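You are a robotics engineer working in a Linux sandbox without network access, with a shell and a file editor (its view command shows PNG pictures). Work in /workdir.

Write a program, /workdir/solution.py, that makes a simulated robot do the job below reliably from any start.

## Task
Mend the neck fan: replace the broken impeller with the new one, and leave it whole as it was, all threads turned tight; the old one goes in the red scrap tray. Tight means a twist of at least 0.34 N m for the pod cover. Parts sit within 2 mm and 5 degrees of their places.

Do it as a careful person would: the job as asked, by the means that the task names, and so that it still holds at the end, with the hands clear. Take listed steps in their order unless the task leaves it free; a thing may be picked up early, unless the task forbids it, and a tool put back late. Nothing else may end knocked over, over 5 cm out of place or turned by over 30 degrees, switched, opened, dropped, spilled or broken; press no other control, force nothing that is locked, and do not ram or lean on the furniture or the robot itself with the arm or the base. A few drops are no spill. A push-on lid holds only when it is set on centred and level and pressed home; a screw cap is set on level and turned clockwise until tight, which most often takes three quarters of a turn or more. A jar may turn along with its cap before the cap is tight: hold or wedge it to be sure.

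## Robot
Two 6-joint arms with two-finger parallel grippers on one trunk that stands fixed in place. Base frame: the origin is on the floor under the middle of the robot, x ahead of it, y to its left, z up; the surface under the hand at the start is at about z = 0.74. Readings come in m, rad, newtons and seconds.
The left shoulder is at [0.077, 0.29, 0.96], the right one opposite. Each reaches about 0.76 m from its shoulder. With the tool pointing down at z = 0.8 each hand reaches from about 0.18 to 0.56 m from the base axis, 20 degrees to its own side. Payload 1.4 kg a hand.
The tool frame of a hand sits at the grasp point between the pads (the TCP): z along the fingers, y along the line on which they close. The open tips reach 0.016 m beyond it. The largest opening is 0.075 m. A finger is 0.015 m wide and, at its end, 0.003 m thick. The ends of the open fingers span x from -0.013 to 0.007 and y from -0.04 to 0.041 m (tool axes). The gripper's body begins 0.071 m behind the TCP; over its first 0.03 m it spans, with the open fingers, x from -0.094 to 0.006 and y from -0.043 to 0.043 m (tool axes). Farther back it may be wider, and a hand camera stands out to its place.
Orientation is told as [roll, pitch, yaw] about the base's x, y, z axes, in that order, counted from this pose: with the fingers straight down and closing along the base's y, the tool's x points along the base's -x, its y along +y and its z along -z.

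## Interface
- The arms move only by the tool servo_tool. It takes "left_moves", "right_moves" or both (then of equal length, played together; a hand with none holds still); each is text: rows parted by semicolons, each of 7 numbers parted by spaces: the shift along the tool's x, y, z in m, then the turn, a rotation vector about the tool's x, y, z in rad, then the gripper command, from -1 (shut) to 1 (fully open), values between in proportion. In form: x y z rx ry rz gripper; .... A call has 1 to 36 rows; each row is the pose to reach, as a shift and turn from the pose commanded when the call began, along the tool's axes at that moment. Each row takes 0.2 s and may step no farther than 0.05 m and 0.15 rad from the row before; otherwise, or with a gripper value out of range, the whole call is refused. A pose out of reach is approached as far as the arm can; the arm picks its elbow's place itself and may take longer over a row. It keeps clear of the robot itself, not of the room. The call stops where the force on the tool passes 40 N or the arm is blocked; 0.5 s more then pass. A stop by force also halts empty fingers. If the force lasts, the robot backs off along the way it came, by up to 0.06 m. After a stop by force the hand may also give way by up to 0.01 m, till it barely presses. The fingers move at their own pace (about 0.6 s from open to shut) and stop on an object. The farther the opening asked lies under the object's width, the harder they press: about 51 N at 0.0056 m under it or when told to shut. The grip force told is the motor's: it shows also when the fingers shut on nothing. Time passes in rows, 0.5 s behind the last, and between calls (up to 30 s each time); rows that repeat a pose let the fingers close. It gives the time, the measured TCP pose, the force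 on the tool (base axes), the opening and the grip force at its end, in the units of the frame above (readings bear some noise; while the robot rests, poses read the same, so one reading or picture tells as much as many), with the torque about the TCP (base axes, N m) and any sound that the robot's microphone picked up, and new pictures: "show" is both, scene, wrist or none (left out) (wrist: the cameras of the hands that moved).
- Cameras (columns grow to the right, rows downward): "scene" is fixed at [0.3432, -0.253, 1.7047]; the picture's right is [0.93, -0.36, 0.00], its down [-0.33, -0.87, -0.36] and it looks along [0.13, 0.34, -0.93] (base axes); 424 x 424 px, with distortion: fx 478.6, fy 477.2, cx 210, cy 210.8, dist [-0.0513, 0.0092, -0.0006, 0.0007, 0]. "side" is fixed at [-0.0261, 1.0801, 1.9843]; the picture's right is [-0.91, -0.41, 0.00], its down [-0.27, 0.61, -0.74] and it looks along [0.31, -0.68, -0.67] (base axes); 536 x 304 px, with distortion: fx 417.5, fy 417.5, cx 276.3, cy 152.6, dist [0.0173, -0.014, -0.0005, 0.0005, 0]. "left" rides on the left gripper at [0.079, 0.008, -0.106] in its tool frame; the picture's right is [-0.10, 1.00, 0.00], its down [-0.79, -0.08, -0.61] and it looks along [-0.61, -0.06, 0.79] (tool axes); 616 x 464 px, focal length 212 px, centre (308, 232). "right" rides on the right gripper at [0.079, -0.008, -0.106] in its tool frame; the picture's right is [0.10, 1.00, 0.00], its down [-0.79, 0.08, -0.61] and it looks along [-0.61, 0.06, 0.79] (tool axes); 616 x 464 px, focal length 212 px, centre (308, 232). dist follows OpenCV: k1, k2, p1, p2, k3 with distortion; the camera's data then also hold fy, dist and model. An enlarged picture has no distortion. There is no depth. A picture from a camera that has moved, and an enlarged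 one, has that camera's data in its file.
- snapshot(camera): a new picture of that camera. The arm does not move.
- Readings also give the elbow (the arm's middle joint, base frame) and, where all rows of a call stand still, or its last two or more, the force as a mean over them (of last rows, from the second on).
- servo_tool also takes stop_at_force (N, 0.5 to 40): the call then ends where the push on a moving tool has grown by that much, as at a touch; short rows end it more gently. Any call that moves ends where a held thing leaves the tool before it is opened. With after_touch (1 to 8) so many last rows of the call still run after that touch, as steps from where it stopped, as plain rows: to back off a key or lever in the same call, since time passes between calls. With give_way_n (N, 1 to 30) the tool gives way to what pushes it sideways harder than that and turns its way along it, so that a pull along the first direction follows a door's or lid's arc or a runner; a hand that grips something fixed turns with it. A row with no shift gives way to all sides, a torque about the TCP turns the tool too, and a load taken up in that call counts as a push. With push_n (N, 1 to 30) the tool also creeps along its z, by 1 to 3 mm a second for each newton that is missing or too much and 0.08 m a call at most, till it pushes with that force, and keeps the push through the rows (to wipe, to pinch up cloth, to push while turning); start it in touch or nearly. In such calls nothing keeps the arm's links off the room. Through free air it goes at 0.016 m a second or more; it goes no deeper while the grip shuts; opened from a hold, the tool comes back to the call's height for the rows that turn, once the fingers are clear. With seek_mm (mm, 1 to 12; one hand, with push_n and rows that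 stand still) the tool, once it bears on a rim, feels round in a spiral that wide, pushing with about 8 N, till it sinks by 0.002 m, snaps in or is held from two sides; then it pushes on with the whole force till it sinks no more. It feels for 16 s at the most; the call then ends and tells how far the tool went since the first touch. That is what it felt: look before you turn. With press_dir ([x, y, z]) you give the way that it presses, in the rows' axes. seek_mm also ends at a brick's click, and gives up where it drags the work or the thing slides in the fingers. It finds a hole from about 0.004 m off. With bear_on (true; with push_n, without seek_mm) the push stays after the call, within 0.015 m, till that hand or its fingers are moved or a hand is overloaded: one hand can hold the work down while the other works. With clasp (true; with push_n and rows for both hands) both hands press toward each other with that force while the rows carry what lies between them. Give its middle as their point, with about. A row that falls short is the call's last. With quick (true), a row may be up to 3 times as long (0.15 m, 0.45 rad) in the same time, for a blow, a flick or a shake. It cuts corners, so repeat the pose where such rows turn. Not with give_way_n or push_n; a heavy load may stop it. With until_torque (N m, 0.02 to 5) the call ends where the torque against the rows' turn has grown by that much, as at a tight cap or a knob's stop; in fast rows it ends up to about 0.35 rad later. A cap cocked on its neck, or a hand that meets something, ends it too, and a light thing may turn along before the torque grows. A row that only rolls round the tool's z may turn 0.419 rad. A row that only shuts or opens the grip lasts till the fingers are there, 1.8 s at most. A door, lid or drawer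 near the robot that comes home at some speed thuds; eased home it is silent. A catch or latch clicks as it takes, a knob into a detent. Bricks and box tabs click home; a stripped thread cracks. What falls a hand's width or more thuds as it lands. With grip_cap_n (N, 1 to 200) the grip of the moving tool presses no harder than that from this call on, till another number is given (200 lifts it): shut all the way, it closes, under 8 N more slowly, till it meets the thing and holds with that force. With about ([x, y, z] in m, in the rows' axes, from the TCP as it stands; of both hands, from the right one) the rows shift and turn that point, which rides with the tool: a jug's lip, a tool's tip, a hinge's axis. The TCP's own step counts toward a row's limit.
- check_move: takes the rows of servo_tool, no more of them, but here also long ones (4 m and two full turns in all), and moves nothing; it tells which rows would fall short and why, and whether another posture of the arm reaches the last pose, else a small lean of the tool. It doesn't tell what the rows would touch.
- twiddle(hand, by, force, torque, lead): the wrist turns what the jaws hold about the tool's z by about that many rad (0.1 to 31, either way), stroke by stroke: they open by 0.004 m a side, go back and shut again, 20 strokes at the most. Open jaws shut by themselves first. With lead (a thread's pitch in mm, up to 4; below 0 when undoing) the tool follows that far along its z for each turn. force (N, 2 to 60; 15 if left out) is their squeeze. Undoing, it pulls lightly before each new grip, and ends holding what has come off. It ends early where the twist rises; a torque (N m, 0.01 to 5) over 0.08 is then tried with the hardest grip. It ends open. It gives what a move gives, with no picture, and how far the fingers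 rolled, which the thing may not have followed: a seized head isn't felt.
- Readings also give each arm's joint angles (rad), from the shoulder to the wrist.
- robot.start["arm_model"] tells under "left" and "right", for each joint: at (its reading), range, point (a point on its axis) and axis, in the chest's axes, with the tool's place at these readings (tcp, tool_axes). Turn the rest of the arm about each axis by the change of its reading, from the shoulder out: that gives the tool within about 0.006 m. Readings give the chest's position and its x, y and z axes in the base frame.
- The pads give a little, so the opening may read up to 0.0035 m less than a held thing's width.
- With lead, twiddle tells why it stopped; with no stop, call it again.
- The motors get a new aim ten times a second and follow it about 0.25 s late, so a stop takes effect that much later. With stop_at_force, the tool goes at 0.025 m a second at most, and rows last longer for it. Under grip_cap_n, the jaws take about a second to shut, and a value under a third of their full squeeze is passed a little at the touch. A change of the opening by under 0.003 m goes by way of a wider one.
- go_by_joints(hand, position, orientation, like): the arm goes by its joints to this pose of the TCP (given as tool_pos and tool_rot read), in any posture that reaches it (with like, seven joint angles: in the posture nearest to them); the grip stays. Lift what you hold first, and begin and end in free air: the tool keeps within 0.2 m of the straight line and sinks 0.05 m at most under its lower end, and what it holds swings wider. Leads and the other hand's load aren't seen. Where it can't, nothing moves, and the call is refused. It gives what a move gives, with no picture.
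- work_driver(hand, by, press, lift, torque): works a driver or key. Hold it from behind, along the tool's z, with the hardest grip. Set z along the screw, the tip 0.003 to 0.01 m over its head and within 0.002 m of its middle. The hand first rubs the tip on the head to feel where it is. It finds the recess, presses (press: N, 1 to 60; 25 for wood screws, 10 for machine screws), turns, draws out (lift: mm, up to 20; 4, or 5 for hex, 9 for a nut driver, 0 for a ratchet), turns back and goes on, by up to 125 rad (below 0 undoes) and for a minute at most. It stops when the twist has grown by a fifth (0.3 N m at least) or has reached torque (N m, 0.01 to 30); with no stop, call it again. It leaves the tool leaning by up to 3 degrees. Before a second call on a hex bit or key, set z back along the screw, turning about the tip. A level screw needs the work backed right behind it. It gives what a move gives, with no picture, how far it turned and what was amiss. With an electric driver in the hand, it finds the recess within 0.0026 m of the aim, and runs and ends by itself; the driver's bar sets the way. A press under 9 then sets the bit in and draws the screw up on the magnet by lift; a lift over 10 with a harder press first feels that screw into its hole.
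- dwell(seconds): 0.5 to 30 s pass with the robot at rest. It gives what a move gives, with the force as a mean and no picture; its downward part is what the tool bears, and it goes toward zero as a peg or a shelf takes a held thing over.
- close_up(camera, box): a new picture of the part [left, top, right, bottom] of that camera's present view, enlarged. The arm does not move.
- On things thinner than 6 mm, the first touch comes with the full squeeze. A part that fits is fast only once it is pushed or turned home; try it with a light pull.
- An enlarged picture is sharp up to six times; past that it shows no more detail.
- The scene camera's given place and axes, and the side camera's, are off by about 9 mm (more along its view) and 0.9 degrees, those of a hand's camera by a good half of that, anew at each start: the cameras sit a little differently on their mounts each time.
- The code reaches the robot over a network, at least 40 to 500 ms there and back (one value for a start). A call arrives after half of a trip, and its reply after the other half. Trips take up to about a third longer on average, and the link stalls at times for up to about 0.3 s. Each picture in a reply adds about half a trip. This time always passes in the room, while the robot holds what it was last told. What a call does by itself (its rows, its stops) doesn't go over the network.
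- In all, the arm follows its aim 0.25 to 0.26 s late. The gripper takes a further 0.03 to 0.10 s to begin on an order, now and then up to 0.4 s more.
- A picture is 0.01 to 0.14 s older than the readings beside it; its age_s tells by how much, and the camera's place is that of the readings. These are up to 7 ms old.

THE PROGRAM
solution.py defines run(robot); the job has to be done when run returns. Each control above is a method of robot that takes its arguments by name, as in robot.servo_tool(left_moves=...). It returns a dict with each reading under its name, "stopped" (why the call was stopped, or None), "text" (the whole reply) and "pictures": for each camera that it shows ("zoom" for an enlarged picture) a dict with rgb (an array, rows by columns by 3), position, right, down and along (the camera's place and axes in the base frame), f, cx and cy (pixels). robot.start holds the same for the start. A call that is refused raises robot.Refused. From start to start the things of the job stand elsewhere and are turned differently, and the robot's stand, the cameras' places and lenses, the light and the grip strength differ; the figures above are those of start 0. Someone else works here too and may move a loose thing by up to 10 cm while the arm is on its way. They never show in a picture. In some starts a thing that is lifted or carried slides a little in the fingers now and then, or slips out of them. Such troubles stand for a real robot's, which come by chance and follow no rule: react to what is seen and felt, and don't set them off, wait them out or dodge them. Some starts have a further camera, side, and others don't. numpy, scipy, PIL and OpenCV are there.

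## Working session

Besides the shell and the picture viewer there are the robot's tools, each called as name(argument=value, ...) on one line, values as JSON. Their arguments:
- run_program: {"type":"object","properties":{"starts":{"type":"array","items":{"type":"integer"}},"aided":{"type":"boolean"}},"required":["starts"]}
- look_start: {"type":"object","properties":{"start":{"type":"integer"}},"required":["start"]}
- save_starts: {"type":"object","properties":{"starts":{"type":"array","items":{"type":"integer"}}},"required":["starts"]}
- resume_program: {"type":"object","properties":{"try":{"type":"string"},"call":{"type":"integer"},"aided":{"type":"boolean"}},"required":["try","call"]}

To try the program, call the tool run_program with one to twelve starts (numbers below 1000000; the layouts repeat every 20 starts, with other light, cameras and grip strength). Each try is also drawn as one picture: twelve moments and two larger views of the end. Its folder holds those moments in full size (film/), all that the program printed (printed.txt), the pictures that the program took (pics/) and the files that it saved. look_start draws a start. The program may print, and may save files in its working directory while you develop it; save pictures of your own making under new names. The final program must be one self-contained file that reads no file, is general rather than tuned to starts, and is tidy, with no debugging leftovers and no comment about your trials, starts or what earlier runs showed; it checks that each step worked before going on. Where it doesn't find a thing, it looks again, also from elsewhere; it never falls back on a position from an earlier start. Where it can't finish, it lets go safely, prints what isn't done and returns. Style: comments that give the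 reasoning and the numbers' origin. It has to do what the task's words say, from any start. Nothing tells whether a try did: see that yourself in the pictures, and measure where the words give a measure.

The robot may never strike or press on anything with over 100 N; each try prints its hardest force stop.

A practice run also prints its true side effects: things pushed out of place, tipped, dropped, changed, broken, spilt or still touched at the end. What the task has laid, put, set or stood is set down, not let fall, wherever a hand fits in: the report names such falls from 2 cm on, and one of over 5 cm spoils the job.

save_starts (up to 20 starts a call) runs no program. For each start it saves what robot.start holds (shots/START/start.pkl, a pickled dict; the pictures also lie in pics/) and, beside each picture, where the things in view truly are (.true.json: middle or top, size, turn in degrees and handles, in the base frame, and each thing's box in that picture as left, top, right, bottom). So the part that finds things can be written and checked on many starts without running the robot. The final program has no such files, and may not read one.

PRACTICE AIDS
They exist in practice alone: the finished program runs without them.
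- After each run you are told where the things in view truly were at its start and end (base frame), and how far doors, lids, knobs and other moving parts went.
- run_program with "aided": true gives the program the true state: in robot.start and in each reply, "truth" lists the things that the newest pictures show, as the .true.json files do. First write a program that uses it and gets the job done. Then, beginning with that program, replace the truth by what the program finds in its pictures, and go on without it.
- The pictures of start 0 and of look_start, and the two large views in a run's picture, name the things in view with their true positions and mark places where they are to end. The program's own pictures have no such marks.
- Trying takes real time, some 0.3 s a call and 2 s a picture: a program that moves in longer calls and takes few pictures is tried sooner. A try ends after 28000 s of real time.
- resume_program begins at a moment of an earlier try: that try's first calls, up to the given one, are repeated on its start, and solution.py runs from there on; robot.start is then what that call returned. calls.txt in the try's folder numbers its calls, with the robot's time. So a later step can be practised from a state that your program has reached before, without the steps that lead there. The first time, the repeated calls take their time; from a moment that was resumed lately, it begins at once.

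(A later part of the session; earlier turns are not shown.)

```bash
cd /workdir; cat src/40_job.py
```

```text
# ---------------------------------------------------------------- the parts

class Part:
    """A round part. Its axes have their origin in the middle of its underside.

    seat is that origin's height in the pod's axes. The fingertips' corner takes the part depth under
    its top and back before its axis, with the fingers open by opening, and squeezes with force."""

    def __init__(self, name, marks, radius, height, seat, depth, back, opening, force):
        self.name, self.marks, self.radius, self.height, self.seat = name, marks, radius * MM, height * MM, seat * MM
        self.depth, self.back, self.opening, self.force = depth * MM, back * MM, opening * MM, force
        self.place = None  # where it was last seen or left
        self.fitted = False  # whether it is on the pod

    def tool(self, place, yaw, lean):
        """The tool pose that grips the part where it stands upright."""
        return upright(*place, yaw) @ hand_at(-self.back, 0, self.height - self.depth, 0, lean)

    def solid(self, matrix):
        return apply(matrix, np.r_[ring(self.radius, 0, 24).points, ring(self.radius, self.height, 24).points])


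# Leaning the fingers outward lengthens the reach and gives the camera a good view into the pod,
# but it lowers the camera; so the first lean that serves is taken.
LEANS = np.array([20, 24, 28, 32, 14, 36, 8, 40]) * DEG
TRAVEL = 0.85  # the empty hand crosses over the fan boxes with its middle this high
# How far a thing may be from where it is thought to be: three turns, then three shifts.
STANDING = spread(0.5 * DEG, 0.5 * DEG, 1e-4, 5 * MM, 5 * MM, 2 * MM)
ON_SHAFT = spread(1 * DEG, 1 * DEG, 1e-4, 0.5 * MM, 0.5 * MM, 4 * MM)
SLID = spread(0.5 * DEG, 2 * DEG, 1e-4, 2 * MM, 0.5 * MM, 2 * MM)  # the pads fix only what lies across them
UNMOVED = spread(0.1 * DEG, 0.1 * DEG, 1e-4, 0.1 * MM, 0.1 * MM, 0.1 * MM)
GOOD = 0.55  # share of a thing's marks that must lie on edges: true fits have 0.6 to 0.95
# The thread runs at 0.1 N m, stiffens to 0.42 N m over its last 30 degrees and then stops dead. The wrist's
# friction adds up to 0.1 N m to the reading, so this one is only reached at the stop, well over the 0.34 asked.
TIGHT = 0.68
PITCH = 4 * MM


class Job:
    def __init__(self, robot):
        self.robot = robot
        self.arms = [Arm(robot, "right"), Arm(robot, "left")]
        # The knob stands only 8 mm proud of the impeller, and the impeller 9 mm proud of the pod's neck.
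        self.cover = Part("cover", cover_marks, 30, 24, 0, depth=15, back=5, opening=75, force=40)
        self.knob = Part("knob", knob_marks, 6.5, 21, -1, depth=7, back=3, opening=18, force=35)
        self.old = Part("broken impeller", impeller_marks, 20, 24, -12, depth=7, back=3, opening=52, force=15)
        self.new = Part("new impeller", impeller_marks, 20, 24, -12, depth=7.5, back=3, opening=52, force=15)
        self.parts = [self.cover, self.knob, self.old, self.new]
        self.fan = self.pod = self.other_pod = self.tray = None
        self.shown = self.bare = np.zeros(GRID.shape[:2], bool)  # cells that any view has shown, and shown bare

    # ------------------------------------------------------------ getting to know the bench

    def park(self, arm):
        if not arm.parked:
            arm.travel(hand_at(0.26, 1.2 * arm.foot[1], 0.94, 0, 10 * DEG), TRAVEL)
            arm.parked = True

    def use(self, arm):
        """Only one hand is at the fan at a time, but for holding it down."""
        for other in self.arms:
            if other is not arm:
                self.park(other)
        return arm

    def vantage(self, arm, place, height, yaw, least_lean=0):
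        """A pose from which the camera, so high over the bench, has this place above the fingertips in its view."""
        for lean in np.arange(least_lean, 41 * DEG, 5 * DEG):
            tool = hand_at(0, 0, 0, yaw, lean)
            away = height * np.tan(lean + 18 * DEG)
            eye = np.array([place[0] - away * np.cos(yaw), place[1] - away * np.sin(yaw), BENCH + height])
            tool = shift(*(eye - (tool @ arm.mount)[:3, 3])) @ tool
            if arm.reaches(tool):
                return tool
        return None

    def find_fan(self):
        """Finds the fan's board roughly; its axes are from then on the frame in which both arms are measured."""
        def views():
            yield View(self.robot.snapshot(camera="scene")["pictures"]["scene"])
            for y in (0.05, -0.1, 0.2):
                for arm in self.arms:
                    tool = self.vantage(arm, (0.5, y), 0.36, arm.heading((0.5, y)) / 2)
                    if tool is not None:
                        self.use(arm).travel(tool, TRAVEL)
                        yield arm.look()

        for arm in self.arms:
            arm.forget()
            self.park(arm)
        for view in views():
            score, self.fan = search_board(view)
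            note("board", score, self.fan[:2, 3], yaw_of(self.fan))
            if score > 0.4:  # the board scores 0.6 to 0.9 in full view, other things 0.2 at most
                return
        raise Trouble("the neck fan was not found")

    def sight_board(self, arm):
        """Measures the hand's true pose by the board, and learns the arm's errors from it. False: no good fit."""
        def fit_from(start, reaches):
            fit = Fit(lambda x: inv(tool @ nudge(x) @ arm.mount) @ self.fan, 2 * doubt, board_finder(view), reaches, start)
            fit.surprise = fit.x @ inv(doubt) @ fit.x  # about 6 on average: one for each unknown
            return fit

        view = arm.look()
        tool, doubt = arm.expect()
        fits = [fit_from(None, (15, 8, 5, 3, 2))]
        # At first the hand may be tilted by degrees, which puts the board out of the fit's reach.
        for x, y in [] if arm.sightings else [(0, 0), (4, 0), (-4, 0), (0, 4), (0, -4)]:
            tilted = pose(turn((x * DEG, y * DEG, 0)) @ tool[:3, :3], tool[:3, 3])
            view.camera = tilted @ arm.mount
            fits.append(fit_from(gap(tool, self.fan @ inv(search_board(view)[1]) @ tilted), (25, 15, 8, 5, 3, 2)))
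        fit = max(fits, key=lambda fit: sum(fit.hits) - fit.surprise)
        note("sight", arm.side, fit.hits, fit.x[:3] / DEG, fit.x[3:] / MM, round(fit.surprise, 1), [sum(fit.hits) for fit in fits], draw=(view, fit))
        if sum(fit.hits) < 70 or fit.hits[4] < 12 or fit.surprise > 30:  # the screws' marks tell a true fit best
            return False
        arm.white = view.white
        arm.learn(tool @ nudge(fit.x), fit.information)
        view.camera = tool @ nudge(fit.x) @ arm.mount
        self.free_cells(view)
        return True

    def seat_camera(self, arm):
        """Finds how the camera sits on the hand. False: the fingers could not be made out."""
        arm.white = arm.look().white
        view = arm.look(arm.tool[:3, 3], 0.048)
        view.hidden[:] = 0
        fit = fit_mount(view, arm.mount, arm.width)
        note("mount", arm.side, fit.hits, fit.x[:3] / DEG, fit.x[3:] / MM, draw=(view, fit))
        if fit.hits[0] >= 45:  # of 76 marks
            arm.mount = inv(fit.pose)
        return fit.hits[0] >= 45

    def calibrate(self, arm):
        """Learns the arm's errors from views of the board; the hand stays high until two of them agree."""
        middle, seated = apply(self.fan, (0.03, 0, 0)), False
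        high = (0.27, 0.3, 5), (0.26, 1, 20), (0.3, 0, 0), (0.25, 0.6, 12), (0.28, -0.2, 10)
        low = (0.2, -0.3, 12), (0.17, 0.4, 18), (0.2, 1, 25), (0.22, 0, 20)
        for views, wanted in ((high, 2), (low, 5)):
            for height, part, lean in views:
                tool = self.vantage(arm, middle, height, part * arm.heading(middle), lean * DEG)
                if tool is None or len(arm.sightings) >= wanted:
                    continue
                self.use(arm).travel(tool, TRAVEL)
                seated = seated or self.seat_camera(arm)
                if seated and not self.sight_board(arm) and len(arm.sightings) == 1:
                    arm.forget()
                    self.sight_board(arm)
            if len(arm.sightings) < 2:
                raise Trouble("the %s hand's camera could not make out the fan's board" % arm.side)

    def lookouts(self, middle):
        """Wide views of the bench from above, first of this place and then of those round it."""
        for x, y in ((0, 0), (0.12, 0), (0, 0.15), (0, -0.13), (-0.08, 0), (0.1, 0.2), (0.1, -0.15)):
            place = middle[:2] + np.array([x, y])
            for arm in sorted(self.arms, key=lambda arm: norm(arm.foot - place) - 0.1 * (not arm.parked)):
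                tool = self.vantage(arm, place, 0.32, arm.heading(place) / 2)
                if tool is not None:
                    arm.grip = 1.0
                    self.use(arm).travel(tool, TRAVEL)
                    view = arm.look()
                    self.free_cells(view)
                    yield arm, view
                    break

    def find_tag(self):
        """The pod to mend is the one on whose side of the band the red NG tag sticks."""
        x, y = np.mgrid[-0.015:0.015:0.001, -0.015:0.015:0.001]
        patches = [apply(self.fan, np.c_[x.ravel() + TAG_X, y.ravel() + side * POD_Y, np.full(x.size, 0.775)])
                   for side in (-1, 1)]
        for arm, _ in self.lookouts(apply(self.fan, (TAG_X, 0, 0))):
            view = arm.look(np.mean(patches, axis=(0, 1)), 0.1)
            reds = [sample(view.scarlet, view.pixels(apply(inv(view.camera), patch))).mean() for patch in patches]
            note("tag", np.array(reds) * 100, draw=(view,))
            if max(reds) > 0.03 and max(reds) > 3 * min(reds):  # the tag's red covers about a tenth of its patch
                side = -1 if reds[0] > reds[1] else 1
                self.pod, self.other_pod = (apply(self.fan, (0, y * POD_Y, SHOULDER)) for y in (side, -side))
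                return
        raise Trouble("the NG tag was not found")

    def find_tray(self):
        for _, view in self.lookouts(self.pod + (0.05, -0.15, 0) if self.tray is None else self.tray[:3, 3]):
            score, tray = search_tray(view)
            note("tray", score, tray[:2, 3], yaw_of(tray) / DEG, draw=(view,))
            if score > 0.55:  # 0.7 to 0.9 in full view
                self.tray = tray
                return view
        raise Trouble("the red tray was not found")

    def ground(self, x, y):
        """The height on which a part stands here."""
        if self.tray is not None and (np.abs(apply(inv(self.tray), (x, y, 0))[:2]) < TRAY_SIZE / 2).all():
            return TRAY_FLOOR
        return BOARD_TOP if fan_outlines(*apply(inv(self.fan), (x, y, 0))[:2])[0] < 0 else BENCH

    def search(self, part):
        """Looks over the bench until it has seen the part standing upright."""
        for arm, view in self.lookouts(self.pod + (-0.05, -0.06, 0) if part.place is None else part.place):
            places = likely_places(view, part.marks, self.ground)
            note("likely", part.name, [(round(float(score), 2), place[:2].round(3)) for score, place in places[:4]], draw=(view,))
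            for score, place in places[:4]:
                found = self.locate(arm, part, place, 0.4) if score > 0.25 else None  # from afar it is blurred
                if found is not None and abs(found[2] - self.ground(*found[:2])) < 6 * MM:
                    part.place = np.r_[found[:2], self.ground(*found[:2])]
                    return
        raise Trouble("the %s was not found" % part.name)

    # ------------------------------------------------------------ room to move

    def free_cells(self, view):
        """The cells that this view shows bare, or that it hides and an earlier one showed bare."""
        bare, shown = from_above(view, bare_bench(view), BENCH)
        self.shown, self.bare = self.shown | shown, self.bare | (bare > 0.5)
        return np.where(shown, bare > 0.5, self.bare)

    def relief(self, but):
        """The height of whatever stands on each cell, but for one part."""
        board, band, _ = fan_outlines(*np.moveaxis(apply(inv(self.fan), on_level(0)), -1, 0)[:2])
        heights = np.select([band < 0.014, board < 0], [BAND_TOP, BOARD_TOP], BENCH)
        if self.tray is not None:
            heights[(np.abs(apply(inv(self.tray), on_level(0))[..., :2]) < TRAY_SIZE / 2).all(-1)] = TRAY_RIM
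        discs = [(self.pod, 0.034, SHOULDER + SHAFT_TOP), (self.other_pod, 0.034, FAN_TOP)]
        discs += [(part.place, part.radius, part.place[2] + part.height)
                  for part in self.parts if part is not but and part.place is not None]
        for middle, radius, top in discs:
            heights = np.maximum(heights, top * (norm(GRID - middle[:2], axis=2) < radius))
        # What has never been seen bare, and is too wide (60 mm) to be the strip behind something, counts as a box.
        unknown = ndimage.binary_opening(self.shown & ~self.bare & (heights == BENCH), np.ones((20, 20)))
        return np.where(unknown, BOX_TOP, heights)

    def parking(self, arm, free):
        """The free spot near the pod where the arm can stand its part with most room for the fingers."""
        room = ndimage.distance_transform_edt(free & (self.relief(arm.held) == BENCH)) * CELL - arm.held.radius
        cost = np.where(room > 0.012, norm(GRID - self.pod[:2], axis=2) + 6 * np.maximum(0, 0.028 - room)
                        + 0.3 * norm(GRID - arm.foot, axis=2), np.inf)
        note("parking", arm.held.name, plan=(free, cost))
        for index in np.argsort(cost, axis=None)[:6000:40]:
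            cell = np.unravel_index(index, cost.shape)
            spot = np.r_[GRID[cell], BENCH]
            tool = self.holding(arm, spot, arm.heading(spot))
            if np.isfinite(cost[cell]) and arm.reaches(tool, raised(tool, 0.06)):
                return spot
        raise Trouble("there is no free spot for the %s" % arm.held.name)

    def swing(self, arm, lean):
        """The first and last yaw of the longest stroke, up to 80 degrees, in which the arm can turn the cover."""
        ends = []
        for way in (-1, 1):
            yaw = arm.heading(self.pod)
            for _ in range(8):
                if not arm.reaches(raised(self.cover.tool(self.pod, yaw + way * 5 * DEG, lean), 0.03)):
                    break
                yaw += way * 5 * DEG
            ends.append(yaw)
        return ends

    def choose(self, part, goals=(), arms=None):
        """The arm, yaw and lean with which to take a part where it is and to stand it at the goals, or None."""
        def serves(arm, lean, place, yaw):
            tool = part.tool(place, yaw, lean)
            return arm.reaches(tool, raised(tool, TRAVEL - tool[2, 3]))

        heights = ndimage.maximum_filter(self.relief(part), 3)
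        hand, choices = hand_points(part.opening), []
        for arm in arms or self.arms:
            for rank, lean in enumerate(LEANS):
                if not all(serves(arm, lean, goal, arm.heading(goal)) for goal in goals):
< truncated lines 270-428 >
...""
        self.carry(arm, np.r_[place[:2], TRAY_RIM + 0.012], arm.heading(place))
        view = arm.look()
        view.hide(arm.held.solid(arm.tool @ arm.grasp))
        return view

    def set_down(self, arm, place):
        """Stands the held part, which is over this place, on the level ground there and takes the hand away."""
        part, yaw = arm.held, arm.heading(place)
        self.look_at_hand(arm)
        arm.go(self.holding(arm, place + 4 * MM * UP, yaw), 5 * MM)
        arm.press(2, rows=7)
        part.place = np.r_[(arm.tool @ arm.grasp)[:2, 3], place[2]]
        note("set", part.name, ((arm.tool @ arm.grasp)[:3, 3] - place) / MM, arm=arm)
        arm.open(max(part.opening, 2 * part.radius + 0.012))
        arm.go(raised(arm.tool, part.depth + 0.012), 5 * MM)

    def put_aside(self, arm):
        """Stands the held part on a spot that is still bare when the hand gets there."""
        free = self.bare
        for _ in range(5):
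            spot = self.parking(arm, free)
            view = self.look_under(arm, spot)
            free = self.free_cells(view)
            taken = (~free[norm(GRID - spot[:2], axis=2) < arm.held.radius + 0.01]).mean()
            note("spot", spot[:2], taken, draw=(view,))
            if taken < 0.1:
                self.set_down(arm, spot)
                return
        raise Trouble("there is no free spot for the %s" % arm.held.name)

    def fetch(self, part, goal):
        """Takes up a loose part with an arm that can bring it to the goal; returns that arm and its lean."""
        for _ in range(6):
            direct = self.choose(part, [goal])
            choice = direct or self.choose(part)
            if choice is None:
                raise Trouble("the %s is out of reach" % part.name)
            if not self.grip(part, *choice):
                self.search(part)
                continue
            arm, _, lean = choice
            arm.go(raised(arm.tool, 0.012), 4 * MM)
            if direct:
                return arm, lean
            self.put_aside(arm)  # nearer to the pod, where the other arm can take it
        raise Trouble("the %s could not be picked up" % part.name)

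    def aim_at_pod(self, arm, yaw, height, tolerance):
        """Centres the held part over the pod, with its underside at this height in the pod's axes."""
        def wanted():
            self.see_pod(arm)
            return self.holding(arm, self.pod + height * UP, yaw)

        part = arm.held
        self.carry(arm, self.pod + 0.038 * UP, yaw)  # so high, the camera sees it clear of the impeller's blades
        if not self.look_at_hand(arm):
            raise Trouble("the %s has turned in the fingers" % part.name)
        depth = part.height - apply(inv(arm.grasp), TIP)[2]
        note("depth", depth / MM)
        if abs(depth - part.depth) > 4 * MM:
            raise Trouble("the %s has slid in the fingers" % part.name)
        return self.hover(arm, wanted(), wanted, tolerance)

    def onto_shaft(self, arm):
        """Threads the held part 4 mm onto the shaft. Its hole catches the tip from about 1 mm off."""
        for _ in range(5):
            goal = self.aim_at_pod(arm, arm.heading(self.pod), SHAFT_TOP + 2.5 * MM, 0.6 * MM)
            self.sink(arm, goal, 6.5 * MM, 2.5 * MM)
            self.see_pod(arm)
            note("onto", ((arm.tool @ arm.grasp)[:3, 3] - self.pod - SHAFT_TOP * UP) / MM, arm=arm)
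            if self.over_pod(arm) < SHAFT_TOP - 1.5 * MM:
                return
            arm.go(raised(goal, 0.01), 4 * MM)
        raise Trouble("the %s does not go onto the shaft" % arm.held.name)

    def twist(self, arm, angle, pitch, middle):
        """Screws the hand about the upright through this place, in rows of up to 7 degrees."""
        axis, start = shift(middle[0], middle[1], 0), arm.true_pose(arm.solve(arm.command, arm.joints)[0])[0]
        angles = np.linspace(0, angle, int(abs(angle) / (7 * DEG)) + 2)[1:]
        arm.move([axis @ upright(0, 0, pitch * angle / (2 * np.pi), angle) @ inv(axis) @ start for angle in angles],
                 free=arm.held is None)

    def regrip(self, arm, back, yaw, lean):
        """Lets go of the cover on the pod, turns back and takes it again at this yaw."""
        cover = self.cover
        arm.open()
        self.twist(arm, back, 0, cover.place)
        if not self.measure(arm, cover):
            raise Trouble("the cover is not level on the pod")
        arm.go(cover.tool(cover.place, yaw, lean), 3 * MM)
        if not self.close_on(arm, cover, yaw):
            raise Trouble("the cover could not be gripped again")

    def hold_down(self, arm):
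        """Bears with shut fingers on the other pod's near edge, leaning away from the hand that works."""
        toward = (self.pod - self.other_pod) / norm(self.pod - self.other_pod)
        x, y, _ = self.other_pod + 0.018 * toward
        arm.grip = -1.0
        for aside in (16 * DEG, 26 * DEG):
            away = shift(x, y, FAN_TOP + 6 * MM) @ pose(turn(aside * np.cross(toward, UP)))
            tools = (away @ hand_at(0, 0, 0, arm.heading((x, y)), lean) for lean in LEANS)
            tool = next((tool for tool in tools if arm.reaches(tool, raised(tool, 0.04))), None)
            if tool is None:
                continue
            arm.travel(shift(*(0.012 * UP - 0.04 * toward)) @ tool, TRAVEL)
            arm.move(line(arm.tool, raised(tool, 0.006), 0.01) + [tool])
            if norm(gap(arm.tool, tool)[3:]) < 6 * MM:
                arm.press(20, rows=8, bear_on=True)
                note("hold", arm.force, arm=arm)
                if arm.force[2] > 12:
                    return
        raise Trouble("the fan could not be held down")

    # ------------------------------------------------------------ the steps

    def get_ready(self):
        self.find_fan()
        for arm in self.arms[::-1]:
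            self.calibrate(arm)
        self.find_tag()
        for part in (self.cover, self.knob, self.old):
            part.place, part.fitted = self.pod + part.seat * UP, True
        self.find_tray()
        self.search(self.new)

    def take_cover_off(self):
        cover = self.cover
        if not cover.fitted:
            return
        arm, _, lean = self.choose(cover) or self.out_of_reach(cover)
        first, last = self.swing(arm, lean)
        if not self.grip(cover, arm, first, lean):
            raise Trouble("the cover was not found on the pod")
        for turned in np.arange(1, 500 * DEG / (last - first)) * (last - first):
            self.twist(arm, last - first, PITCH, cover.place)
            note("undo", arm.twist, arm=arm)
            if turned > 200 * DEG and self.lifts_off(arm):  # the thread lets go after about 160 degrees
                cover.fitted = False
                self.put_aside(arm)
                return
            self.regrip(arm, first - last, first, lean)
        raise Trouble("the cover does not come off")

    def lifts_off(self, arm):
        """Tries the cover with a short lift: it is free if the pod's neck comes into sight under it."""
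        start = arm.tool
        arm.move(line(start, raised(start, 0.01), 2 * MM), free=False)
        try:
            self.see_pod(arm)
            note("lift", self.over_pod(arm) / MM, arm=arm)
            if self.over_pod(arm) > NECK_TOP + 1.5 * MM:
                return True
        except Trouble:
            pass
        arm.move(line(arm.tool, start, 2 * MM), free=False)
        return False

    def take_knob_off(self):
        """The knob sits so fast that it would lift the whole fan, so the other hand holds the fan down."""
        knob = self.knob
        if not knob.fitted:
            return
        arm, holder = self.arms if self.pod[1] < self.other_pod[1] else self.arms[::-1]
        self.grip(knob, *(self.choose(knob, arms=[arm]) or self.out_of_reach(knob)))
        self.hold_down(holder)
        start = arm.tool
        arm.move(line(start, raised(start, 0.014), 1.5 * MM))
        note("pull", arm.sounds, arm=arm)
        if "pop" not in arm.sounds:
            arm.go(start, 2 * MM)
            raise Trouble("the knob does not come off")
        knob.fitted = False
        arm.go(raised(arm.tool, 0.01), 4 * MM)
        self.park(holder)
        self.put_aside(arm)

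    def scrap_old(self):
        old = self.old
        for _ in range(3):
            view = self.find_tray()
            if not old.fitted and holds_tan(view, self.tray):
                return
            goal = apply(self.tray, TRAY_FLOOR * UP)
            if old.fitted:
                choice = self.choose(old, [goal]) or self.choose(old) or self.out_of_reach(old)
                self.grip(old, *choice)
                arm, old.fitted = choice[0], False
                arm.go(raised(arm.tool, 0.025), 3 * MM)
            else:
                arm, _ = self.fetch(old, goal)
            self.into_tray(arm)
        raise Trouble("the broken impeller is not in the tray")

    def into_tray(self, arm):
        """Follows the tray, should it be moved, until the held part is seen over its middle."""
        for _ in range(5):
            goal = apply(self.tray, TRAY_FLOOR * UP)
            view = self.look_under(arm, goal)
            score, tray = search_tray(view)
            note("under", score, (tray[:2, 3] - goal[:2]) / MM, yaw_of(tray) / DEG, draw=(view,))
            if score < 0.2:  # the hand hides up to two thirds of it
                break
            self.tray = tray
            if norm(tray[:2, 3] - goal[:2]) < 0.012:
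                self.set_down(arm, goal)
                return
        raise Trouble("the tray is no longer where it was")

    def fit_new(self):
        new = self.new
        if not new.fitted:
            arm, _ = self.fetch(new, self.pod)
            self.onto_shaft(arm)
            # The fingertips must stay over the neck, or they would catch in it on opening; the rest it slides alone.
            room = apply(arm.tool, TIP)[2] - (self.pod[2] + NECK_TOP + 3.5 * MM)
            arm.move(line(arm.tool, raised(arm.tool, -min(room, self.over_pod(arm) - new.seat - MM)), 3 * MM), free=False)
            self.see_pod(arm)
            note("in", self.over_pod(arm) / MM, arm=arm)
            if self.over_pod(arm) > SHAFT_TOP - 8 * MM:
                raise Trouble("the new impeller sticks on the shaft")
            arm.open(new.opening)
            new.place, new.fitted = self.pod + new.seat * UP, True
            arm.go(raised(arm.tool, 0.02), 5 * MM)
            height = self.height_on_shaft(arm, new, impeller_top_marks)
            if height is None or height > 5 * MM:  # the knob pushes it down the last millimetres
                raise Trouble("the new impeller is not on its seat")

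    def fit_knob(self):
        knob = self.knob
        arm, _ = self.fetch(knob, self.pod)
        self.onto_shaft(arm)
        for force in (5, 10, 15, 22):  # it mostly snaps home at the first
            if "snap" not in arm.sounds:
                arm.press(force, rows=6)
                note("press", force, self.over_pod(arm) / MM, arm=arm)
        if "snap" not in arm.sounds:
            raise Trouble("the knob does not snap home")
        arm.open(17 * MM)  # wider fingers could catch in the impeller
        knob.place, knob.fitted = self.pod + knob.seat * UP, True
        arm.go(raised(arm.tool, 0.02), 5 * MM)
        self.height_on_shaft(arm, knob, knob_top_marks)

    def put_cover_on(self):
        cover = self.cover
        if cover.fitted:
            arm, _, lean = self.choose(cover) or self.out_of_reach(cover)
            first, last = self.swing(arm, lean)
            if not self.grip(cover, arm, last, lean):
                raise Trouble("the cover is not level on the pod")
        else:
            arm, lean = self.fetch(cover, self.pod)
            first, last = self.swing(arm, lean)
            self.sink(arm, self.aim_at_pod(arm, last, NECK_TOP + 3.5 * MM, 0.7 * MM), 3.5 * MM)
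            arm.press(3)
            note("on neck", ((arm.tool @ arm.grasp)[:3, 3] - self.pod) / MM, tilt_of(arm.tool @ arm.grasp) / DEG, arm=arm)
            cover.place, cover.fitted = self.pod, True
        yaw, turned, step = last, 0, 10 * DEG
        while arm.twist < TIGHT:
            if turned > 400 * DEG:  # it is tight after about 100
                raise Trouble("the cover does not tighten")
            if yaw - step < first:
                self.regrip(arm, last - yaw, last, lean)
                yaw = last
            self.twist(arm, -step, PITCH, cover.place)
            yaw, turned = yaw - step, turned + step
            if arm.twist > 0.18:  # against the stop, each degree adds 0.1 N m
                step = 3 * DEG
            note("tw", round(turned / DEG), arm.twist)
        arm.open()
        arm.go(raised(arm.tool, 0.025), 5 * MM)
        place = self.locate(arm, cover, self.pod)
        note("cover seat", place is not None and (place - self.pod) / MM)
        if place is None or place[2] - self.pod[2] > 3.5 * MM:
            raise Trouble("the cover is not down on its seat")

    @staticmethod
    def out_of_reach(part):
        raise Trouble("the %s is out of reach" % part.name)

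    def free_hands(self):
        """Leaves a fitted part on the pod, stands a loose one on the bench, and takes both hands away."""
        for arm in self.arms:
            if arm.held and arm.held.fitted:
                arm.open(arm.held.opening)
        for arm in sorted(self.arms, key=lambda arm: arm.held is not None):
            if arm.held:
                self.put_aside(arm)
            self.park(arm)

    def attempt(self, step):
        """Whether a step works at one of four tries; each of them starts with free hands."""
        for count in range(4):
            try:
                if count:
                    self.free_hands()
                step()
                return True
            except (Trouble, self.robot.Refused) as trouble:
                print("Mishap:", trouble)
                note("TROUBLE", trouble, tt(self.robot.snapshot(camera="scene")))
        return False


def run(robot):
    job = Job(robot)
    job.robot = job.arms[0].robot = job.arms[1].robot = Counter(robot)  # note(
    steps = [("find the fan, the tray and the new impeller", job.get_ready),
             ("unscrew the pod's cover", job.take_cover_off),
             ("pull the knob off", job.take_knob_off),
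             ("put the broken impeller in the tray", job.scrap_old),
             ("put the new impeller on the shaft", job.fit_new),
             ("press the knob home", job.fit_knob),
             ("screw the cover tight", job.put_cover_on),
             ("see that the broken impeller is still in the tray", job.scrap_old)]
    while steps and job.attempt(steps[0][1]):
        steps.pop(0)
        save('c%d' % (7 - len(steps)), job)  # note(
    if not job.attempt(job.free_hands):
        steps.append(("take the hands away", None))
    for words, _ in steps:
        print("Not done:", words)
```

```bash
cd /workdir; sed -n 262,432p src/40_job.py
```

```text
            tool = part.tool(place, yaw, lean)
            return arm.reaches(tool, raised(tool, TRAVEL - tool[2, 3]))

        heights = ndimage.maximum_filter(self.relief(part), 3)
        hand, choices = hand_points(part.opening), []
        for arm in arms or self.arms:
            for rank, lean in enumerate(LEANS):
                if not all(serves(arm, lean, goal, arm.heading(goal)) for goal in goals):
                    continue
                cost = rank + 5 * max(norm(arm.foot - place[:2]) for place in (part.place, *goals))
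                if part is self.cover:
                    cost -= np.ptp(self.swing(arm, lean)) / (12 * DEG)
                for yaw in np.arange(-75, 76, 15) * DEG * (not part.fitted):
                    points = apply(part.tool(part.place, arm.heading(part.place) + yaw, lean), hand)
                    crowding = np.maximum(0, heights[cells_at(points)] - points[:, 2]).sum() * (not part.fitted)
                    choices.append((cost + abs(yaw) / (20 * DEG) + crowding / MM, arm, arm.heading(part.place) + yaw, lean))
        for cost, arm, yaw, lean in sorted(choices, key=lambda choice: choice[0]):
            if serves(arm, lean, part.place, yaw):
                note("choice", part.name, arm.side, (yaw - arm.heading(part.place)) / DEG, lean / DEG, cost, relief=heights)
                return arm, yaw, lean
        return None

    # ------------------------------------------------------------ close-ups

    def locate(self, arm, part, place, share=GOOD):
        """The place of a part that stands upright near this one, or None."""
        view = arm.look(place + part.height / 2 * UP, part.radius + 0.014)
        fit = fit_thing(view, part.marks, shift(*place), STANDING, span=12 * MM)
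        note("locate", part.name, fit.place[:3, 3] / MM, fit.hits, round(fit.share, 2), tint(view, fit.pose), draw=(view, fit))
        if fit.share < share or fit.hits[0] < 0.7 * share * fit.edges[0].shown or sum(fit.hits) < 40:
            return None
        if part in (self.old, self.new) and (tint(view, fit.pose) > TAN) != (part is self.old):
            return None
        return fit.place[:3, 3]

    def check_grasp(self, arm, view, margin):
        """Measures how the held part lies in the fingers, and hides it from later fits in this view.

        The new fit replaces the old one if it finds so many times more of the outline."""
        part, guess = arm.held, arm.tool @ arm.grasp
        kept = fit_thing(view, part.marks, guess, UNMOVED, span=0)
        fit = max((fit_thing(view, part.marks, guess @ nudge([0, tilt, 0, 0, 0, 0]), SLID, (0, 2), 7 * MM)
                   for tilt in (0, -2.5 * DEG, 2.5 * DEG)), key=lambda fit: sum(fit.hits))
        note("grasp", part.name, gap(guess, fit.place)[1] / DEG, gap(guess, fit.place)[3:] / MM, sum(kept.hits), sum(fit.hits), round(fit.share, 2), draw=(view, fit))
        if fit.share > GOOD and sum(fit.hits) > margin * sum(kept.hits):
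            arm.grasp = inv(arm.tool) @ fit.place
        view.hide(part.solid(arm.tool @ arm.grasp))
        view.gradients.clear()
        return fit.share > GOOD

    def look_at_hand(self, arm):
        """Measures the grasp anew; this is exact only where nothing with edges lies close behind the part."""
        view = arm.look(apply(arm.tool @ arm.grasp, arm.held.height / 2 * UP), arm.held.radius + 0.014)
        return self.check_grasp(arm, view, 0.9)

    def see_pod(self, arm):
        """Measures the open pod, and in the same picture the part in the hand."""
        view = arm.look(self.pod + 0.009 * UP, 0.048)
        if arm.held:
            self.check_grasp(arm, view, 1.35)
        fit = max((fit_thing(view, marks, shift(*self.pod), STANDING) for marks in (pod_marks, shaded_pod_marks)),
                  key=lambda fit: sum(fit.hits))
        note("pod", fit.place[:3, 3] / MM, fit.x[:2] / DEG, fit.hits, round(fit.share, 2), draw=(view, fit))
        if fit.share < GOOD or sum(fit.hits) < 30:
            raise Trouble("the pod could not be made out")
        self.pod = fit.place[:3, 3]
        return view

    def over_pod(self, arm):
        """How high the held part's underside is in the pod's axes."""
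        return (arm.tool @ arm.grasp)[2, 3] - self.pod[2]

    def height_on_shaft(self, arm, part, marks):
        """How far over its seat a part stands on the shaft, or None where it is not seen there."""
        view = self.see_pod(arm)
        fit = fit_thing(view, marks, shift(*(self.pod + part.seat * UP)), ON_SHAFT, (0, 2), 6 * MM)
        note("seat", part.name, fit.x[3:] / MM, tilt_of(fit.place) / DEG, fit.share, draw=(view, fit))
        return fit.x[5] if fit.share > 0.4 and norm(fit.x[3:5]) < 2.5 * MM else None

    # ------------------------------------------------------------ handling

    def hover(self, arm, goal, wanted, tolerance):
        """Brings the hand to the pose that wanted() measures, and returns the aim that brings it there.

        Every move ends about 0.5 mm off at random, so the aim is a mean over several approaches."""
        arm.trust = 0
        for count in range(1, 9):
            arm.settle(goal)
            measured = wanted()
            if measured is None:
                return None
            change, miss = gap(goal, measured), (measured - arm.tool)[:3, 3]
            goal = goal @ nudge(change / (min(count, 3) if norm(change[3:]) < 1.5 * MM else 1))
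            note("hover", miss / MM)
            if count > 1 and norm(miss[:2]) < tolerance * (1 + 0.1 * count) and abs(miss[2]) < 1.5 * MM:
                break
        return goal

    def sink(self, arm, goal, depth, step=3 * MM):
        """Goes straight down from a hover. The first joint eases back into its play, so it passes no jitter on."""
        arm.move(line(goal, arm.aside(-0.7 * MM) @ raised(goal, -depth), step), free=False)

    def measure(self, arm, part):
        """Updates where a part is. False: it is no longer there."""
        if part.fitted and part is not self.cover:
            self.see_pod(arm)
            part.place = self.pod + part.seat * UP
            return True
        place = self.locate(arm, part, part.place)
        if place is not None:
            part.place = place
        return place is not None

    def close_on(self, arm, part, yaw):
        """Shuts the fingers; they hold the part if they stop at its width."""
        arm.shut(part.force)
        note("shut", arm.width, arm=arm)
        if abs(arm.width - 2 * part.radius) > 4 * MM:
            arm.open(part.opening)
            return False
        arm.held, arm.grasp = part, inv(arm.tool) @ upright(*part.place, yaw)
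        arm.grasp[1, 3] = 0  # the fingers centre it
        return True

    def grip(self, part, arm, yaw, lean):
        """Lowers the open fingers round a part and shuts them. False: it is not there."""
        def wanted():
            return raised(part.tool(part.place, yaw, lean), above) if self.measure(arm, part) else None

        above = part.depth + 4 * MM
        arm.grip = 2 * part.opening / OPENING - 1
        self.use(arm).travel(raised(part.tool(part.place, yaw, lean), above + 0.012), TRAVEL)
        goal = wanted()
        for _ in range(4):
            if goal is not None:
                goal = self.hover(arm, goal, wanted, 0.8 * MM if part is self.knob else 1.2 * MM)
            if goal is None:
                return False
            self.sink(arm, goal, above)
            seen = wanted()
            miss = np.inf if seen is None else np.abs((raised(arm.tool, above) - seen)[:3, 3]).max()
            note("round", seen is not None and (raised(arm.tool, above) - seen)[:3, 3] / MM)
            if miss < 2.2 * MM and self.close_on(arm, part, yaw):
                return True
            arm.go(goal, 5 * MM)
        raise Trouble("the %s could not be gripped" % part.name)

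    def holding(self, arm, place, yaw):
        """The tool pose that stands the held part upright at this place."""
        return upright(*place, yaw) @ inv(arm.grasp)

    def carry(self, arm, place, yaw):
        """Carries the held part to a place, slowly and just clear of what is on the way: a slip is then a short fall."""
        heights = ndimage.maximum_filter(self.relief(arm.held), 2 * int((arm.held.radius + 0.02) / CELL) + 1)
        start, goal = arm.tool @ arm.grasp, upright(*place, yaw)
        way = [start] + line(start, goal, 0.015)
        floors = np.maximum(heights[cells_at(np.array(way)[:, :3, 3])], TRAY_RIM) + 7 * MM
        floors = np.maximum(ndimage.maximum_filter1d(floors, 3), min(start[2, 3], place[2]))
        way = [raised(stand, floor - stand[2, 3]) for stand, floor in zip(way, floors)]
        way = line(start, way[0], 0.01) + way + [way[-1]] + line(way[-1], goal, 0.01)
        note("carry", floors / MM)
        arm.move([stand @ inv(arm.grasp) for stand in way])
        if norm(gap(arm.tool @ arm.grasp, goal)[3:]) > 8 * MM:
            raise Trouble("the %s is held up on its way" % arm.held.name)

    def look_under(self, arm, place):
        """Carries the held part over a place, and takes a wide view of what lies there."""
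        self.carry(arm, np.r_[place[:2], TRAY_RIM + 0.012], arm.heading(place))
        view = arm.look()
        view.hide(arm.held.solid(arm.tool @ arm.grasp))
        return view
```

```bash
cd /workdir; cat dev/dbg.py; cat dev/r0.py; cat dev/r3.py; cat dev/sum.sh; cat dev/L.sh; cat dev/lib.py; ls dev
```

```text
# ---- development only
import pickle, os, sys, time
np.set_printoptions(precision=2, suppress=True, linewidth=200)
NAMES = {'pod cover': 'cov', 'retaining knob': 'knob', 'broken impeller': 'old', 'new impeller': 'new', 'neck fan body': 'body', 'red scrap tray': 'tray'}
def truth(r, name):
    for t in r.get('truth', []):
        if t['name'] == name and 'centre' in t: return t
def tt(r, *names):
    return ' '.join(f"{NAMES[n]}:{','.join(str(int(round(v*1e3))) for v in t['centre'])} y{t['yaw']:.0f} t{t['tilt']}" for n in (names or NAMES) for t in [truth(r, n)] if t)
def draw(name, view, fits, scale=1):
    im = cv2.resize(view.rgb[..., ::-1].astype(np.uint8), None, fx=scale, fy=scale)
    for f in fits:
        for e in f.edges:
            for q, m in zip(e.found, e.misses(f.pose)):
                cv2.circle(im, tuple(np.round(((q + .5) * scale - .5)*8).astype(int)), 8, (0, 255, 0) if abs(m) < .7 else (0, 0, 255), -1, shift=3)
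    cv2.imwrite(name, im)
_draw = draw
class Counter:
    now = None
    def __init__(s, robot): s.r = robot; s.n = 0; s.start = robot.start; s.Refused = robot.Refused; s.last = {}; s.truth = {}; Counter.now = s
    def __getattr__(s, k):
        def f(**kw):
            s.n += 1; r = getattr(s.r, k)(**kw)
            if 't' in r: s.last = r
            if r.get('pictures'): s.truth = r
            odd = [l[:140] for l in r['text'].split('\n') if not l.startswith(('left_', 'right_', 'chest', 't:', 'left joints', 'right joints', 'truth', 'picture', 'zoom', 'stops so far', 'left:', 'right:', 'scene:'))]
            if odd and k == 'servo_tool': note('!', *odd)
            return r
        return f
_log = []
def note(*a, draw=None, plan=None, arm=None, relief=None):
    c = Counter.now
    if not _log: _log.append(open('log.txt', 'w')); os.makedirs('d', exist_ok=True)
    if arm is not None: a = a + ('| F', arm.force, 'Mz', arm.twist, 'w', arm.width, 'tcp', arm.tool[:3, 3] / MM, 'cmd-read', (arm.command - arm.read)[:3, 3] / MM)
    if draw and a[0] in ('pod', 'locate', 'seat', 'under', 'tray', 'spot', 'likely'): a = a + ('||', tt(c.truth))
    print(c.n, 't%.0f' % c.last.get('t', 0), *[round(x, 4) if isinstance(x, float) else x for x in a], file=_log[0], flush=True)
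    if draw:
        v = draw[0]; _draw('d/%03d_%s.jpg' % (c.n, a[0].replace(' ', '_')), v, draw[1:])
        pickle.dump(dict(data=dict(rgb=v.rgb.astype(np.uint8), f=v.focal[0], fy=v.focal[1], cx=v.centre[0] + .5, cy=v.centre[1] + .5, right=v.camera[:3, 0], down=v.camera[:3, 1], along=v.camera[:3, 2], position=v.camera[:3, 3]), white=v.white, hidden=np.packbits(v.hidden), place=getattr(draw[-1], 'place', None), truth=c.truth.get('truth')), open('d/%03d_%s.pkl' % (c.n, a[0].replace(' ', '_')), 'wb'))
    if relief is not None: cv2.imwrite('d/%03d_relief.png' % c.n, ((relief - .73) * 2900).clip(0, 255).astype(np.uint8)[::-1, ::-1])
    if plan:
        bare, cost = plan; im = np.dstack([bare * 120, bare * 120, np.isfinite(cost) * 255]).astype(np.uint8); im[np.unravel_index(cost.argmin(), cost.shape)] = 255
        cv2.imwrite('d/%03d_%s.png' % (c.n, a[0]), im[::-1, ::-1])
def save(name, job):
    r = job.robot; job.robot = None
    for a in job.arms: a.robot = None
    import copy
    def plain(o): return dict(o.__dict__)
    st = dict(n=r.n, job={k: v for k, v in job.__dict__.items() if k not in ('arms', 'parts', 'cover', 'knob', 'old', 'new', 'views')}, arms=[{k: (v.name if k == 'held' and v else v) for k, v in a.__dict__.items()} for a in job.arms], parts=[{k: v for k, v in p.__dict__.items() if k in ('place', 'fitted', 'lying')} for p in job.parts])
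    pickle.dump(st, open(name + '.pkl', 'wb')); job.robot = r
    for a in job.arms: a.robot = r
    note('CHECKPOINT', name)
def load(path, robot):
    st = pickle.load(open(path, 'rb')); robot.n = st['n']; real = robot.start
    robot.start = pickle.load(open('/workdir/shots/0/start.pkl', 'rb')); job = Job(robot); robot.start = real
    job.__dict__.update(st['job']); job.robot = robot
    for p, d in zip(job.parts, st['parts']): p.__dict__.update(d)
    for a, d in zip(job.arms, st['arms']):
        a.__dict__.update(d); a.robot = robot; a.held = next((p for p in job.parts if p.name == a.held), None)
    return job
def unpack(path):
    e = pickle.load(open(path, 'rb')); v = View(e['data'], e['white']); v.hidden = np.unpackbits(e['hidden'])[:v.hidden.size].reshape(v.hidden.shape); return v, e

def run(robot):
    job = load('/workdir/runs/029_start129/c4.pkl', Counter(robot))
    knob = job.knob; knob.depth = 10 * MM
    arm, _ = job.fetch(knob, job.pod)
    job.onto_shaft(arm)
    arm.press(5, rows=6)
    def st(tag):
        r = job.robot.snapshot(camera='left'); note(tag, 'tip over ring', round((apply(arm.tool, TIP)[2] - job.pod[2]) / MM - 12, 1), tt(r, 'retaining knob', 'neck fan body'), arm=arm)
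    st('pressed')
    for w in (15, 18.2, 21.4, 24.6, 28):
        arm.open(w * MM); st(w)
        if arm.stopped: break
    arm.go(raised(arm.tool, .02), 5 * MM); st('up')
# usage: sum.sh runprefix : one line a run
for d in runs/$1*; do echo "$d: $(tail -1 $d/log.txt | cut -c1-40) | hover $(grep -c ' hover' $d/log.txt) onto $(grep -c ' onto' $d/log.txt) | tw $(grep ' tw ' $d/log.txt | tail -1 | cut -d' ' -f4-) | $(grep 'cover seat' $d/log.txt | tail -1 | cut -d' ' -f5-) | $(tr '\n' ';' < $d/printed.txt | cut -c1-300)"; done
grep -H -e '^[0-9]* t[0-9]* !' runs/$1*/log.txt | grep -v -e 'heard: pop$' -e 'heard: snap$' | cut -c1-220
python3 dev/moves.py runs/$1*
# usage: L.sh rundir [from-call] : compact log
awk -v n=${2:-0} '$1>=n' $1/log.txt | sed 's/||.*//; s/| cov.*//; s/  */ /g; s/\[ /[/g' | cut -c1-${3:-190}
import glob
for _f in sorted(glob.glob('/workdir/src/[1-4]?_*.py')) + ['/workdir/dev/dbg.py']: exec(open(_f).read())
from scipy.optimize import least_squares
def multi(entries, circles, axis0, reaches=(14, 8, 5, 3, 2), fixed=(), out='v/a.png', prior=(0.15*DEG, 0.4*MM), cols=2):
    """circles: name -> (r, z, channel fn, sign, part fn(cos to eye), zname); joint fit of the axis, radii, heights"""
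    names = list(circles); n = len(entries)
    znames = sorted({c[5] for c in circles.values()}); z0 = {c[5]: c[1] for c in circles.values()}
    x = np.r_[axis0, [circles[k][0] for k in names], [z0[k] for k in znames], np.zeros(6 * n)]; x0 = x.copy(); m = 2 + len(names) + len(znames)
    views = [View(e['pic'], e['white']) for e in entries]
    def cam(x, i): return inv(entries[i]['seen'] @ nudge(x[m + 6 * i:m + 6 * i + 6]) @ entries[i]['mount']) @ shift(x[0], x[1], 0)
    def rz(x, k): return x[2 + names.index(k)], x[2 + len(names) + znames.index(circles[k][5])]
    for reach in reaches:
        E = []
        for i, v in enumerate(views):
            eye = inv(cam(x, i))[:3, 3]; u = np.r_[eye[:2] / norm(eye[:2]), 0]
            for k in names:
                c = ring(*rz(x, k), 120); c = c[circles[k][4](c.out @ u)]
                e = Edges(v, cam(x, i), c, circles[k][2](v), circles[k][3], reach, 1.0); e.keep(e.strength > 0.012)
                E.append((i, k, e, e.points[:, :2] / norm(e.points[:, :2], axis=1)[:, None]))
        def res(x):
            r = []
            for i, k, e, d in E:
                R, z = rz(x, k); e.points = np.c_[d * R, np.full(len(d), z)]; r.append(e.misses(cam(x, i)))
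            pr = [x[m:].reshape(-1, 6) / np.r_[[prior[0]] * 3, [prior[1]] * 3] * 0.7]
            fx = [(x[2 + len(names) + znames.index(k)] - z0[k]) / 1e-5 if k in znames else (x[2 + names.index(k)] - circles[k][0]) / 1e-5 for k in fixed]
            return np.r_[np.concatenate(r), pr[0].ravel(), fx]
        x = least_squares(res, x, loss='cauchy', f_scale=max(.5, reach / 4), x_scale=1e-3).x
    res(x)
    print('axis', x[:2] / MM); print(x[m:].reshape(-1, 6) / np.r_[[DEG] * 3, [MM] * 3])
    for k in names: print(k, np.array(rz(x, k)) / MM, [(int((abs(e.misses(cam(x, i))) < .7).sum()), len(e.points)) for i, kk, e, d in E if kk == k])
    ims = []
    for j, v in enumerate(views):
        im = v.rgb[..., ::-1].astype(np.uint8).copy()
        for i, k, e, d in E:
            if i == j:
                for q, mm in zip(e.found, e.misses(cam(x, i))): cv2.circle(im, tuple(np.round(q * 8).astype(int)), 8, (0, 255, 0) if abs(mm) < .7 else (0, 0, 255), -1, shift=3)
        ims.append(im)
    while len(ims) % cols: ims.append(ims[0] * 0)
    cv2.imwrite(out, np.vstack([np.hstack(ims[k:k + cols]) for k in range(0, len(ims), cols)]))
    return x
L.sh
__pycache__
b1.py
b2.py
b3.py
b4.py
b5.py
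ba1.pkl
base.py
build.sh
dbg.py
e1.py
e2.py
e3.py
e4.py
e5.py
f1.py
f2.py
g1.py
g2.py
g3.py
g4.py
h1.py
h2.py
h3.py
i1.py
i2.py
i3.py
i4.py
i5.py
i6.py
j1.py
j2.py
j3.py
j4.py
k2.py
kin.py
lib.py
mont.py
moves.py
p1.py
p2.py
r0.py
r1.py
r2.py
r3.py
sum.sh
vis0.py
x0.py
x1.py
x2.py
x3.py
x4.py
x5.py
x6.py
x7.py
```

```bash
cd /workdir; grep -h ' seat knob' runs/02[789]*/log.txt | sed 's/||.*//' | cut -c1-100; grep -h ' seat new' runs/02[789]*/log.txt | sed 's/||.*//' | cut -c1-100 | head -30; grep -h ' press ' runs/029*/log.txt | cut -c1-60; grep -h ' onto ' runs/029*/log.txt | cut -c1-60
```

```text
194 t346 seat knob [ 0.46  0.27 -0.44] 0.3789 0.75 
209 t325 seat knob [-0.02  0.32  0.24] 0.6104 0.6667 
172 t281 seat knob [0.08 0.24 0.29] 0.6715 0.65 
169 t287 seat knob [ 0.39 -0.43 -0.48] 0.1498 0.7 
170 t322 seat knob [-0.31 -0.18  0.21] 0.544 0.6557 
189 t343 seat knob [0.09 0.08 0.06] 0.3293 0.6667 
161 t276 seat knob [ 0.13  0.19 -0.21] 0.3843 0.6833 
184 t289 seat knob [ 0.06 -0.31 -0.09] 0.3008 0.7167 
167 t326 seat knob [ 0.41 -0.28 -0.32] 0.0934 0.6167 
220 t359 seat knob [ 0.46 -0.22 -0.48] 0.3444 0.5833 
170 t281 seat knob [ 0.38  0.37 -0.48] 0.4083 0.6167 
161 t254 seat knob [ 0.39 -0.19 -0.17] 0.2788 0.8167 
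192 t291 seat knob [ 0.33 -0.16 -0.16] 0.3077 0.6333 
184 t293 seat knob [ 0.35 -0.14 -0.19] 0.264 0.75 
165 t271 seat knob [ 0.12  0.22 -0.05] 0.1175 0.7167 
174 t287 seat knob [0.09 0.29 0.08] 0.6778 0.6833 
177 t376 seat knob [ 0.14 -0.15 -0.13] 0.0667 0.65 
171 t286 seat knob [ 0.33  0.22 -0.37] 0.4203 0.7333 
194 t331 seat knob [-0.08  0.72  0.56] 0.944 0.5833 
174 t290 seat knob [ 0.42 -0.03 -0.16] 0.375 0.7 
317 t749 seat knob [-0.22 -0.21  0.14] 0.4811 0.5902 
178 t282 seat knob [ 0.37  0.29 -0.34] 0.1287 0.6833 
216 t369 seat knob [ 0.18 -0.25 -0.13] 0.2212 0.6833 
177 t333 seat knob [ 0.49 -0.31 -0.62] 0.39 0.7667 
177 t286 seat knob [-0.08 -0.36 -0.01] 0.5885 0.4833 
204 t378 seat knob [-0.55 -0.17  0.36] 0.7445 0.6721 
164 t298 seat new impeller [-0.29 -0.04  0.51] 0.4469 0.8712 
179 t286 seat new impeller [-0.72  0.5   0.43] 0.4513 0.8765 
142 t242 seat new impeller [-0.37  0.79  0.51] 0.3817 0.8951 
143 t250 seat new impeller [-0.75  0.35  0.5 ] 0.449 0.8889 
141 t275 seat new impeller [-0.33  0.42  0.48] 0.4199 0.8889 
159 t299 seat new impeller [-0.22  0.38  0.45] 0.4546 0.8834 
137 t241 seat new impeller [-0.12 -0.1   0.56] 0.3065 0.865 
152 t248 seat new impeller [-0.44  0.59  0.46] 0.4775 0.8951 
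139 t280 seat new impeller [-0.73  0.28  0.5 ] 0.3837 0.8827 
188 t317 seat new impeller [-0.41  0.42  0.49] 0.4273 0.865 
144 t244 seat new impeller [-0.73 -0.39  0.35] 0.1982 0.8221 
138 t224 seat new impeller [-0.45  0.43  0.47] 0.3906 0.8765 
158 t249 seat new impeller [-0.43  0.47  0.49] 0.4448 0.8889 
157 t253 seat new impeller [-0.46 -0.24  0.41] 0.2856 0.8457 
135 t227 seat new impeller [-0.41 -0.05  0.45] 0.3396 0.8642 
150 t255 seat new impeller [-0.08  0.28  0.48] 0.4103 0.8704 
150 t323 seat new impeller [-0.32 -0.21  0.5 ] 0.2894 0.8148 
141 t243 seat new impeller [-0.33 -0.13  0.36] 0.3416 0.858 
162 t281 seat new impeller [-0.25 -0.02  0.43] 0.3304 0.821 
148 t256 seat new impeller [-0.33  0.15  0.57] 0.3795 0.8827 
291 t709 seat new impeller [-0.25  0.25  0.55] 0.4896 0.8704 
150 t245 seat new impeller [-0.18 -0.43  0.47] 0.2732 0.8827 
188 t329 seat new impeller [-0.79  0.53  0.57] 0.349 0.7963 
151 t291 seat new impeller [-0.68  0.46  0.51] 0.3305 0.8896 
149 t248 seat new impeller [-0.48  0.15  0.56] 0.4501 0.8765 
176 t333 seat new impeller [-0.69  0.09  0.44] 0.5156 0.8704 
170 t283 press 5 -1.4171 | F [ 0.5 -0.6  8.1] Mz 0.02 w 0.01
173 t371 press 5 -1.5721 | F [-3.9  1.5  7.9] Mz 0.05 w 0.01
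167 t281 press 5 -1.6687 | F [1.4 1.4 8.3] Mz 0.04 w 0.0117 
190 t326 press 5 -1.3014 | F [ 0.9 -0.3  7.5] Mz -0.02 w 0.0
170 t286 press 5 -1.2874 | F [-3.9  1.   6.8] Mz 0.04 w 0.01
313 t745 press 5 -1.2873 | F [-3.1  1.9  7. ] Mz 0.07 w 0.01
174 t278 press 5 -1.6143 | F [1.7 0.8 8.1] Mz -0.01 w 0.0115
212 t364 press 5 -1.1849 | F [-2.   0.9  8. ] Mz 0.01 w 0.01
173 t328 press 5 -1.6805 | F [-0.1  0.4  6.7] Mz -0.04 w 0.0
173 t282 press 5 -1.5186 | F [ 3.4 -1.7  6.3] Mz 0.04 w 0.01
201 t375 press 5 -1.2118 | F [0.9 0.2 8.9] Mz 0.06 w 0.0115 
145 t248 onto [-0.29  0.34 -4.06] | F [-0.5  0.   2.9] Mz 0.
169 t281 onto [ 0.13  0.29 -3.33] | F [0.4 0.6 2.1] Mz 0.0 w
145 t314 onto [-0.39 -0.21 -2.97] | F [-6.2 -6.6  1.3] Mz 0.
172 t367 onto [-0.02  0.2  -3.95] | F [-0.5  0.1  1.7] Mz 0.
136 t236 onto [-0.43 -0.16 -4.21] | F [-2.8 -1.7  0.7] Mz 0.
166 t278 onto [ 0.16  0.02 -3.68] | F [-2.7 -1.7  1.9] Mz 0.
157 t274 onto [-0.87 -0.47 -3.97] | F [-2.5 -3.1  0.8] Mz 0.
189 t323 onto [-0.53  0.33 -5.61] | F [-4.8  2.9  1.3] Mz -0
143 t249 onto [-0.38  0.07 -2.27] | F [-0.6 -0.6  2.9] Mz 0.
169 t284 onto [-0.   -0.05 -3.  ] | F [-0.9 -0.4  3.1] Mz 0.
286 t702 onto [-0.19  0.02 -1.91] | F [-1.1  0.6  2.6] Mz -0
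312 t742 onto [ 0.17  0.19 -3.65] | F [-0.7  0.6  2.2] Mz 0.
145 t238 onto [-0.27 -0.52 -3.4 ] | F [ 0.3 -1.   0.9] Mz 0.
173 t275 onto [ 0.17  0.37 -2.67] | F [ 0.1 -1.3  2.3] Mz 0.
183 t320 onto [-0.21  0.15 -3.64] | F [-1.6  1.3  1.5] Mz 0.
211 t361 onto [-0.38  0.4  -3.9 ] | F [-3.9  2.2  0.8] Mz -0
146 t283 onto [-0.35  0.28 -4.66] | F [0.2 0.3 1.8] Mz 0.01 
172 t325 onto [ 0.3   0.26 -3.97] | F [-0.5 -0.6  2.4] Mz -0
144 t241 onto [-0.43 -0.01 -2.46] | F [-0.3 -0.1  1.9] Mz -0
172 t279 onto [-0.5   0.18 -4.12] | F [0.3 0.1 2.2] Mz -0.01
171 t326 onto [-0.51  0.1  -3.33] | F [-0.1  0.1  2.4] Mz 0.
200 t372 onto [ 0.05  0.33 -5.13] | F [-1.8  0.8  1.6] Mz 0.
```

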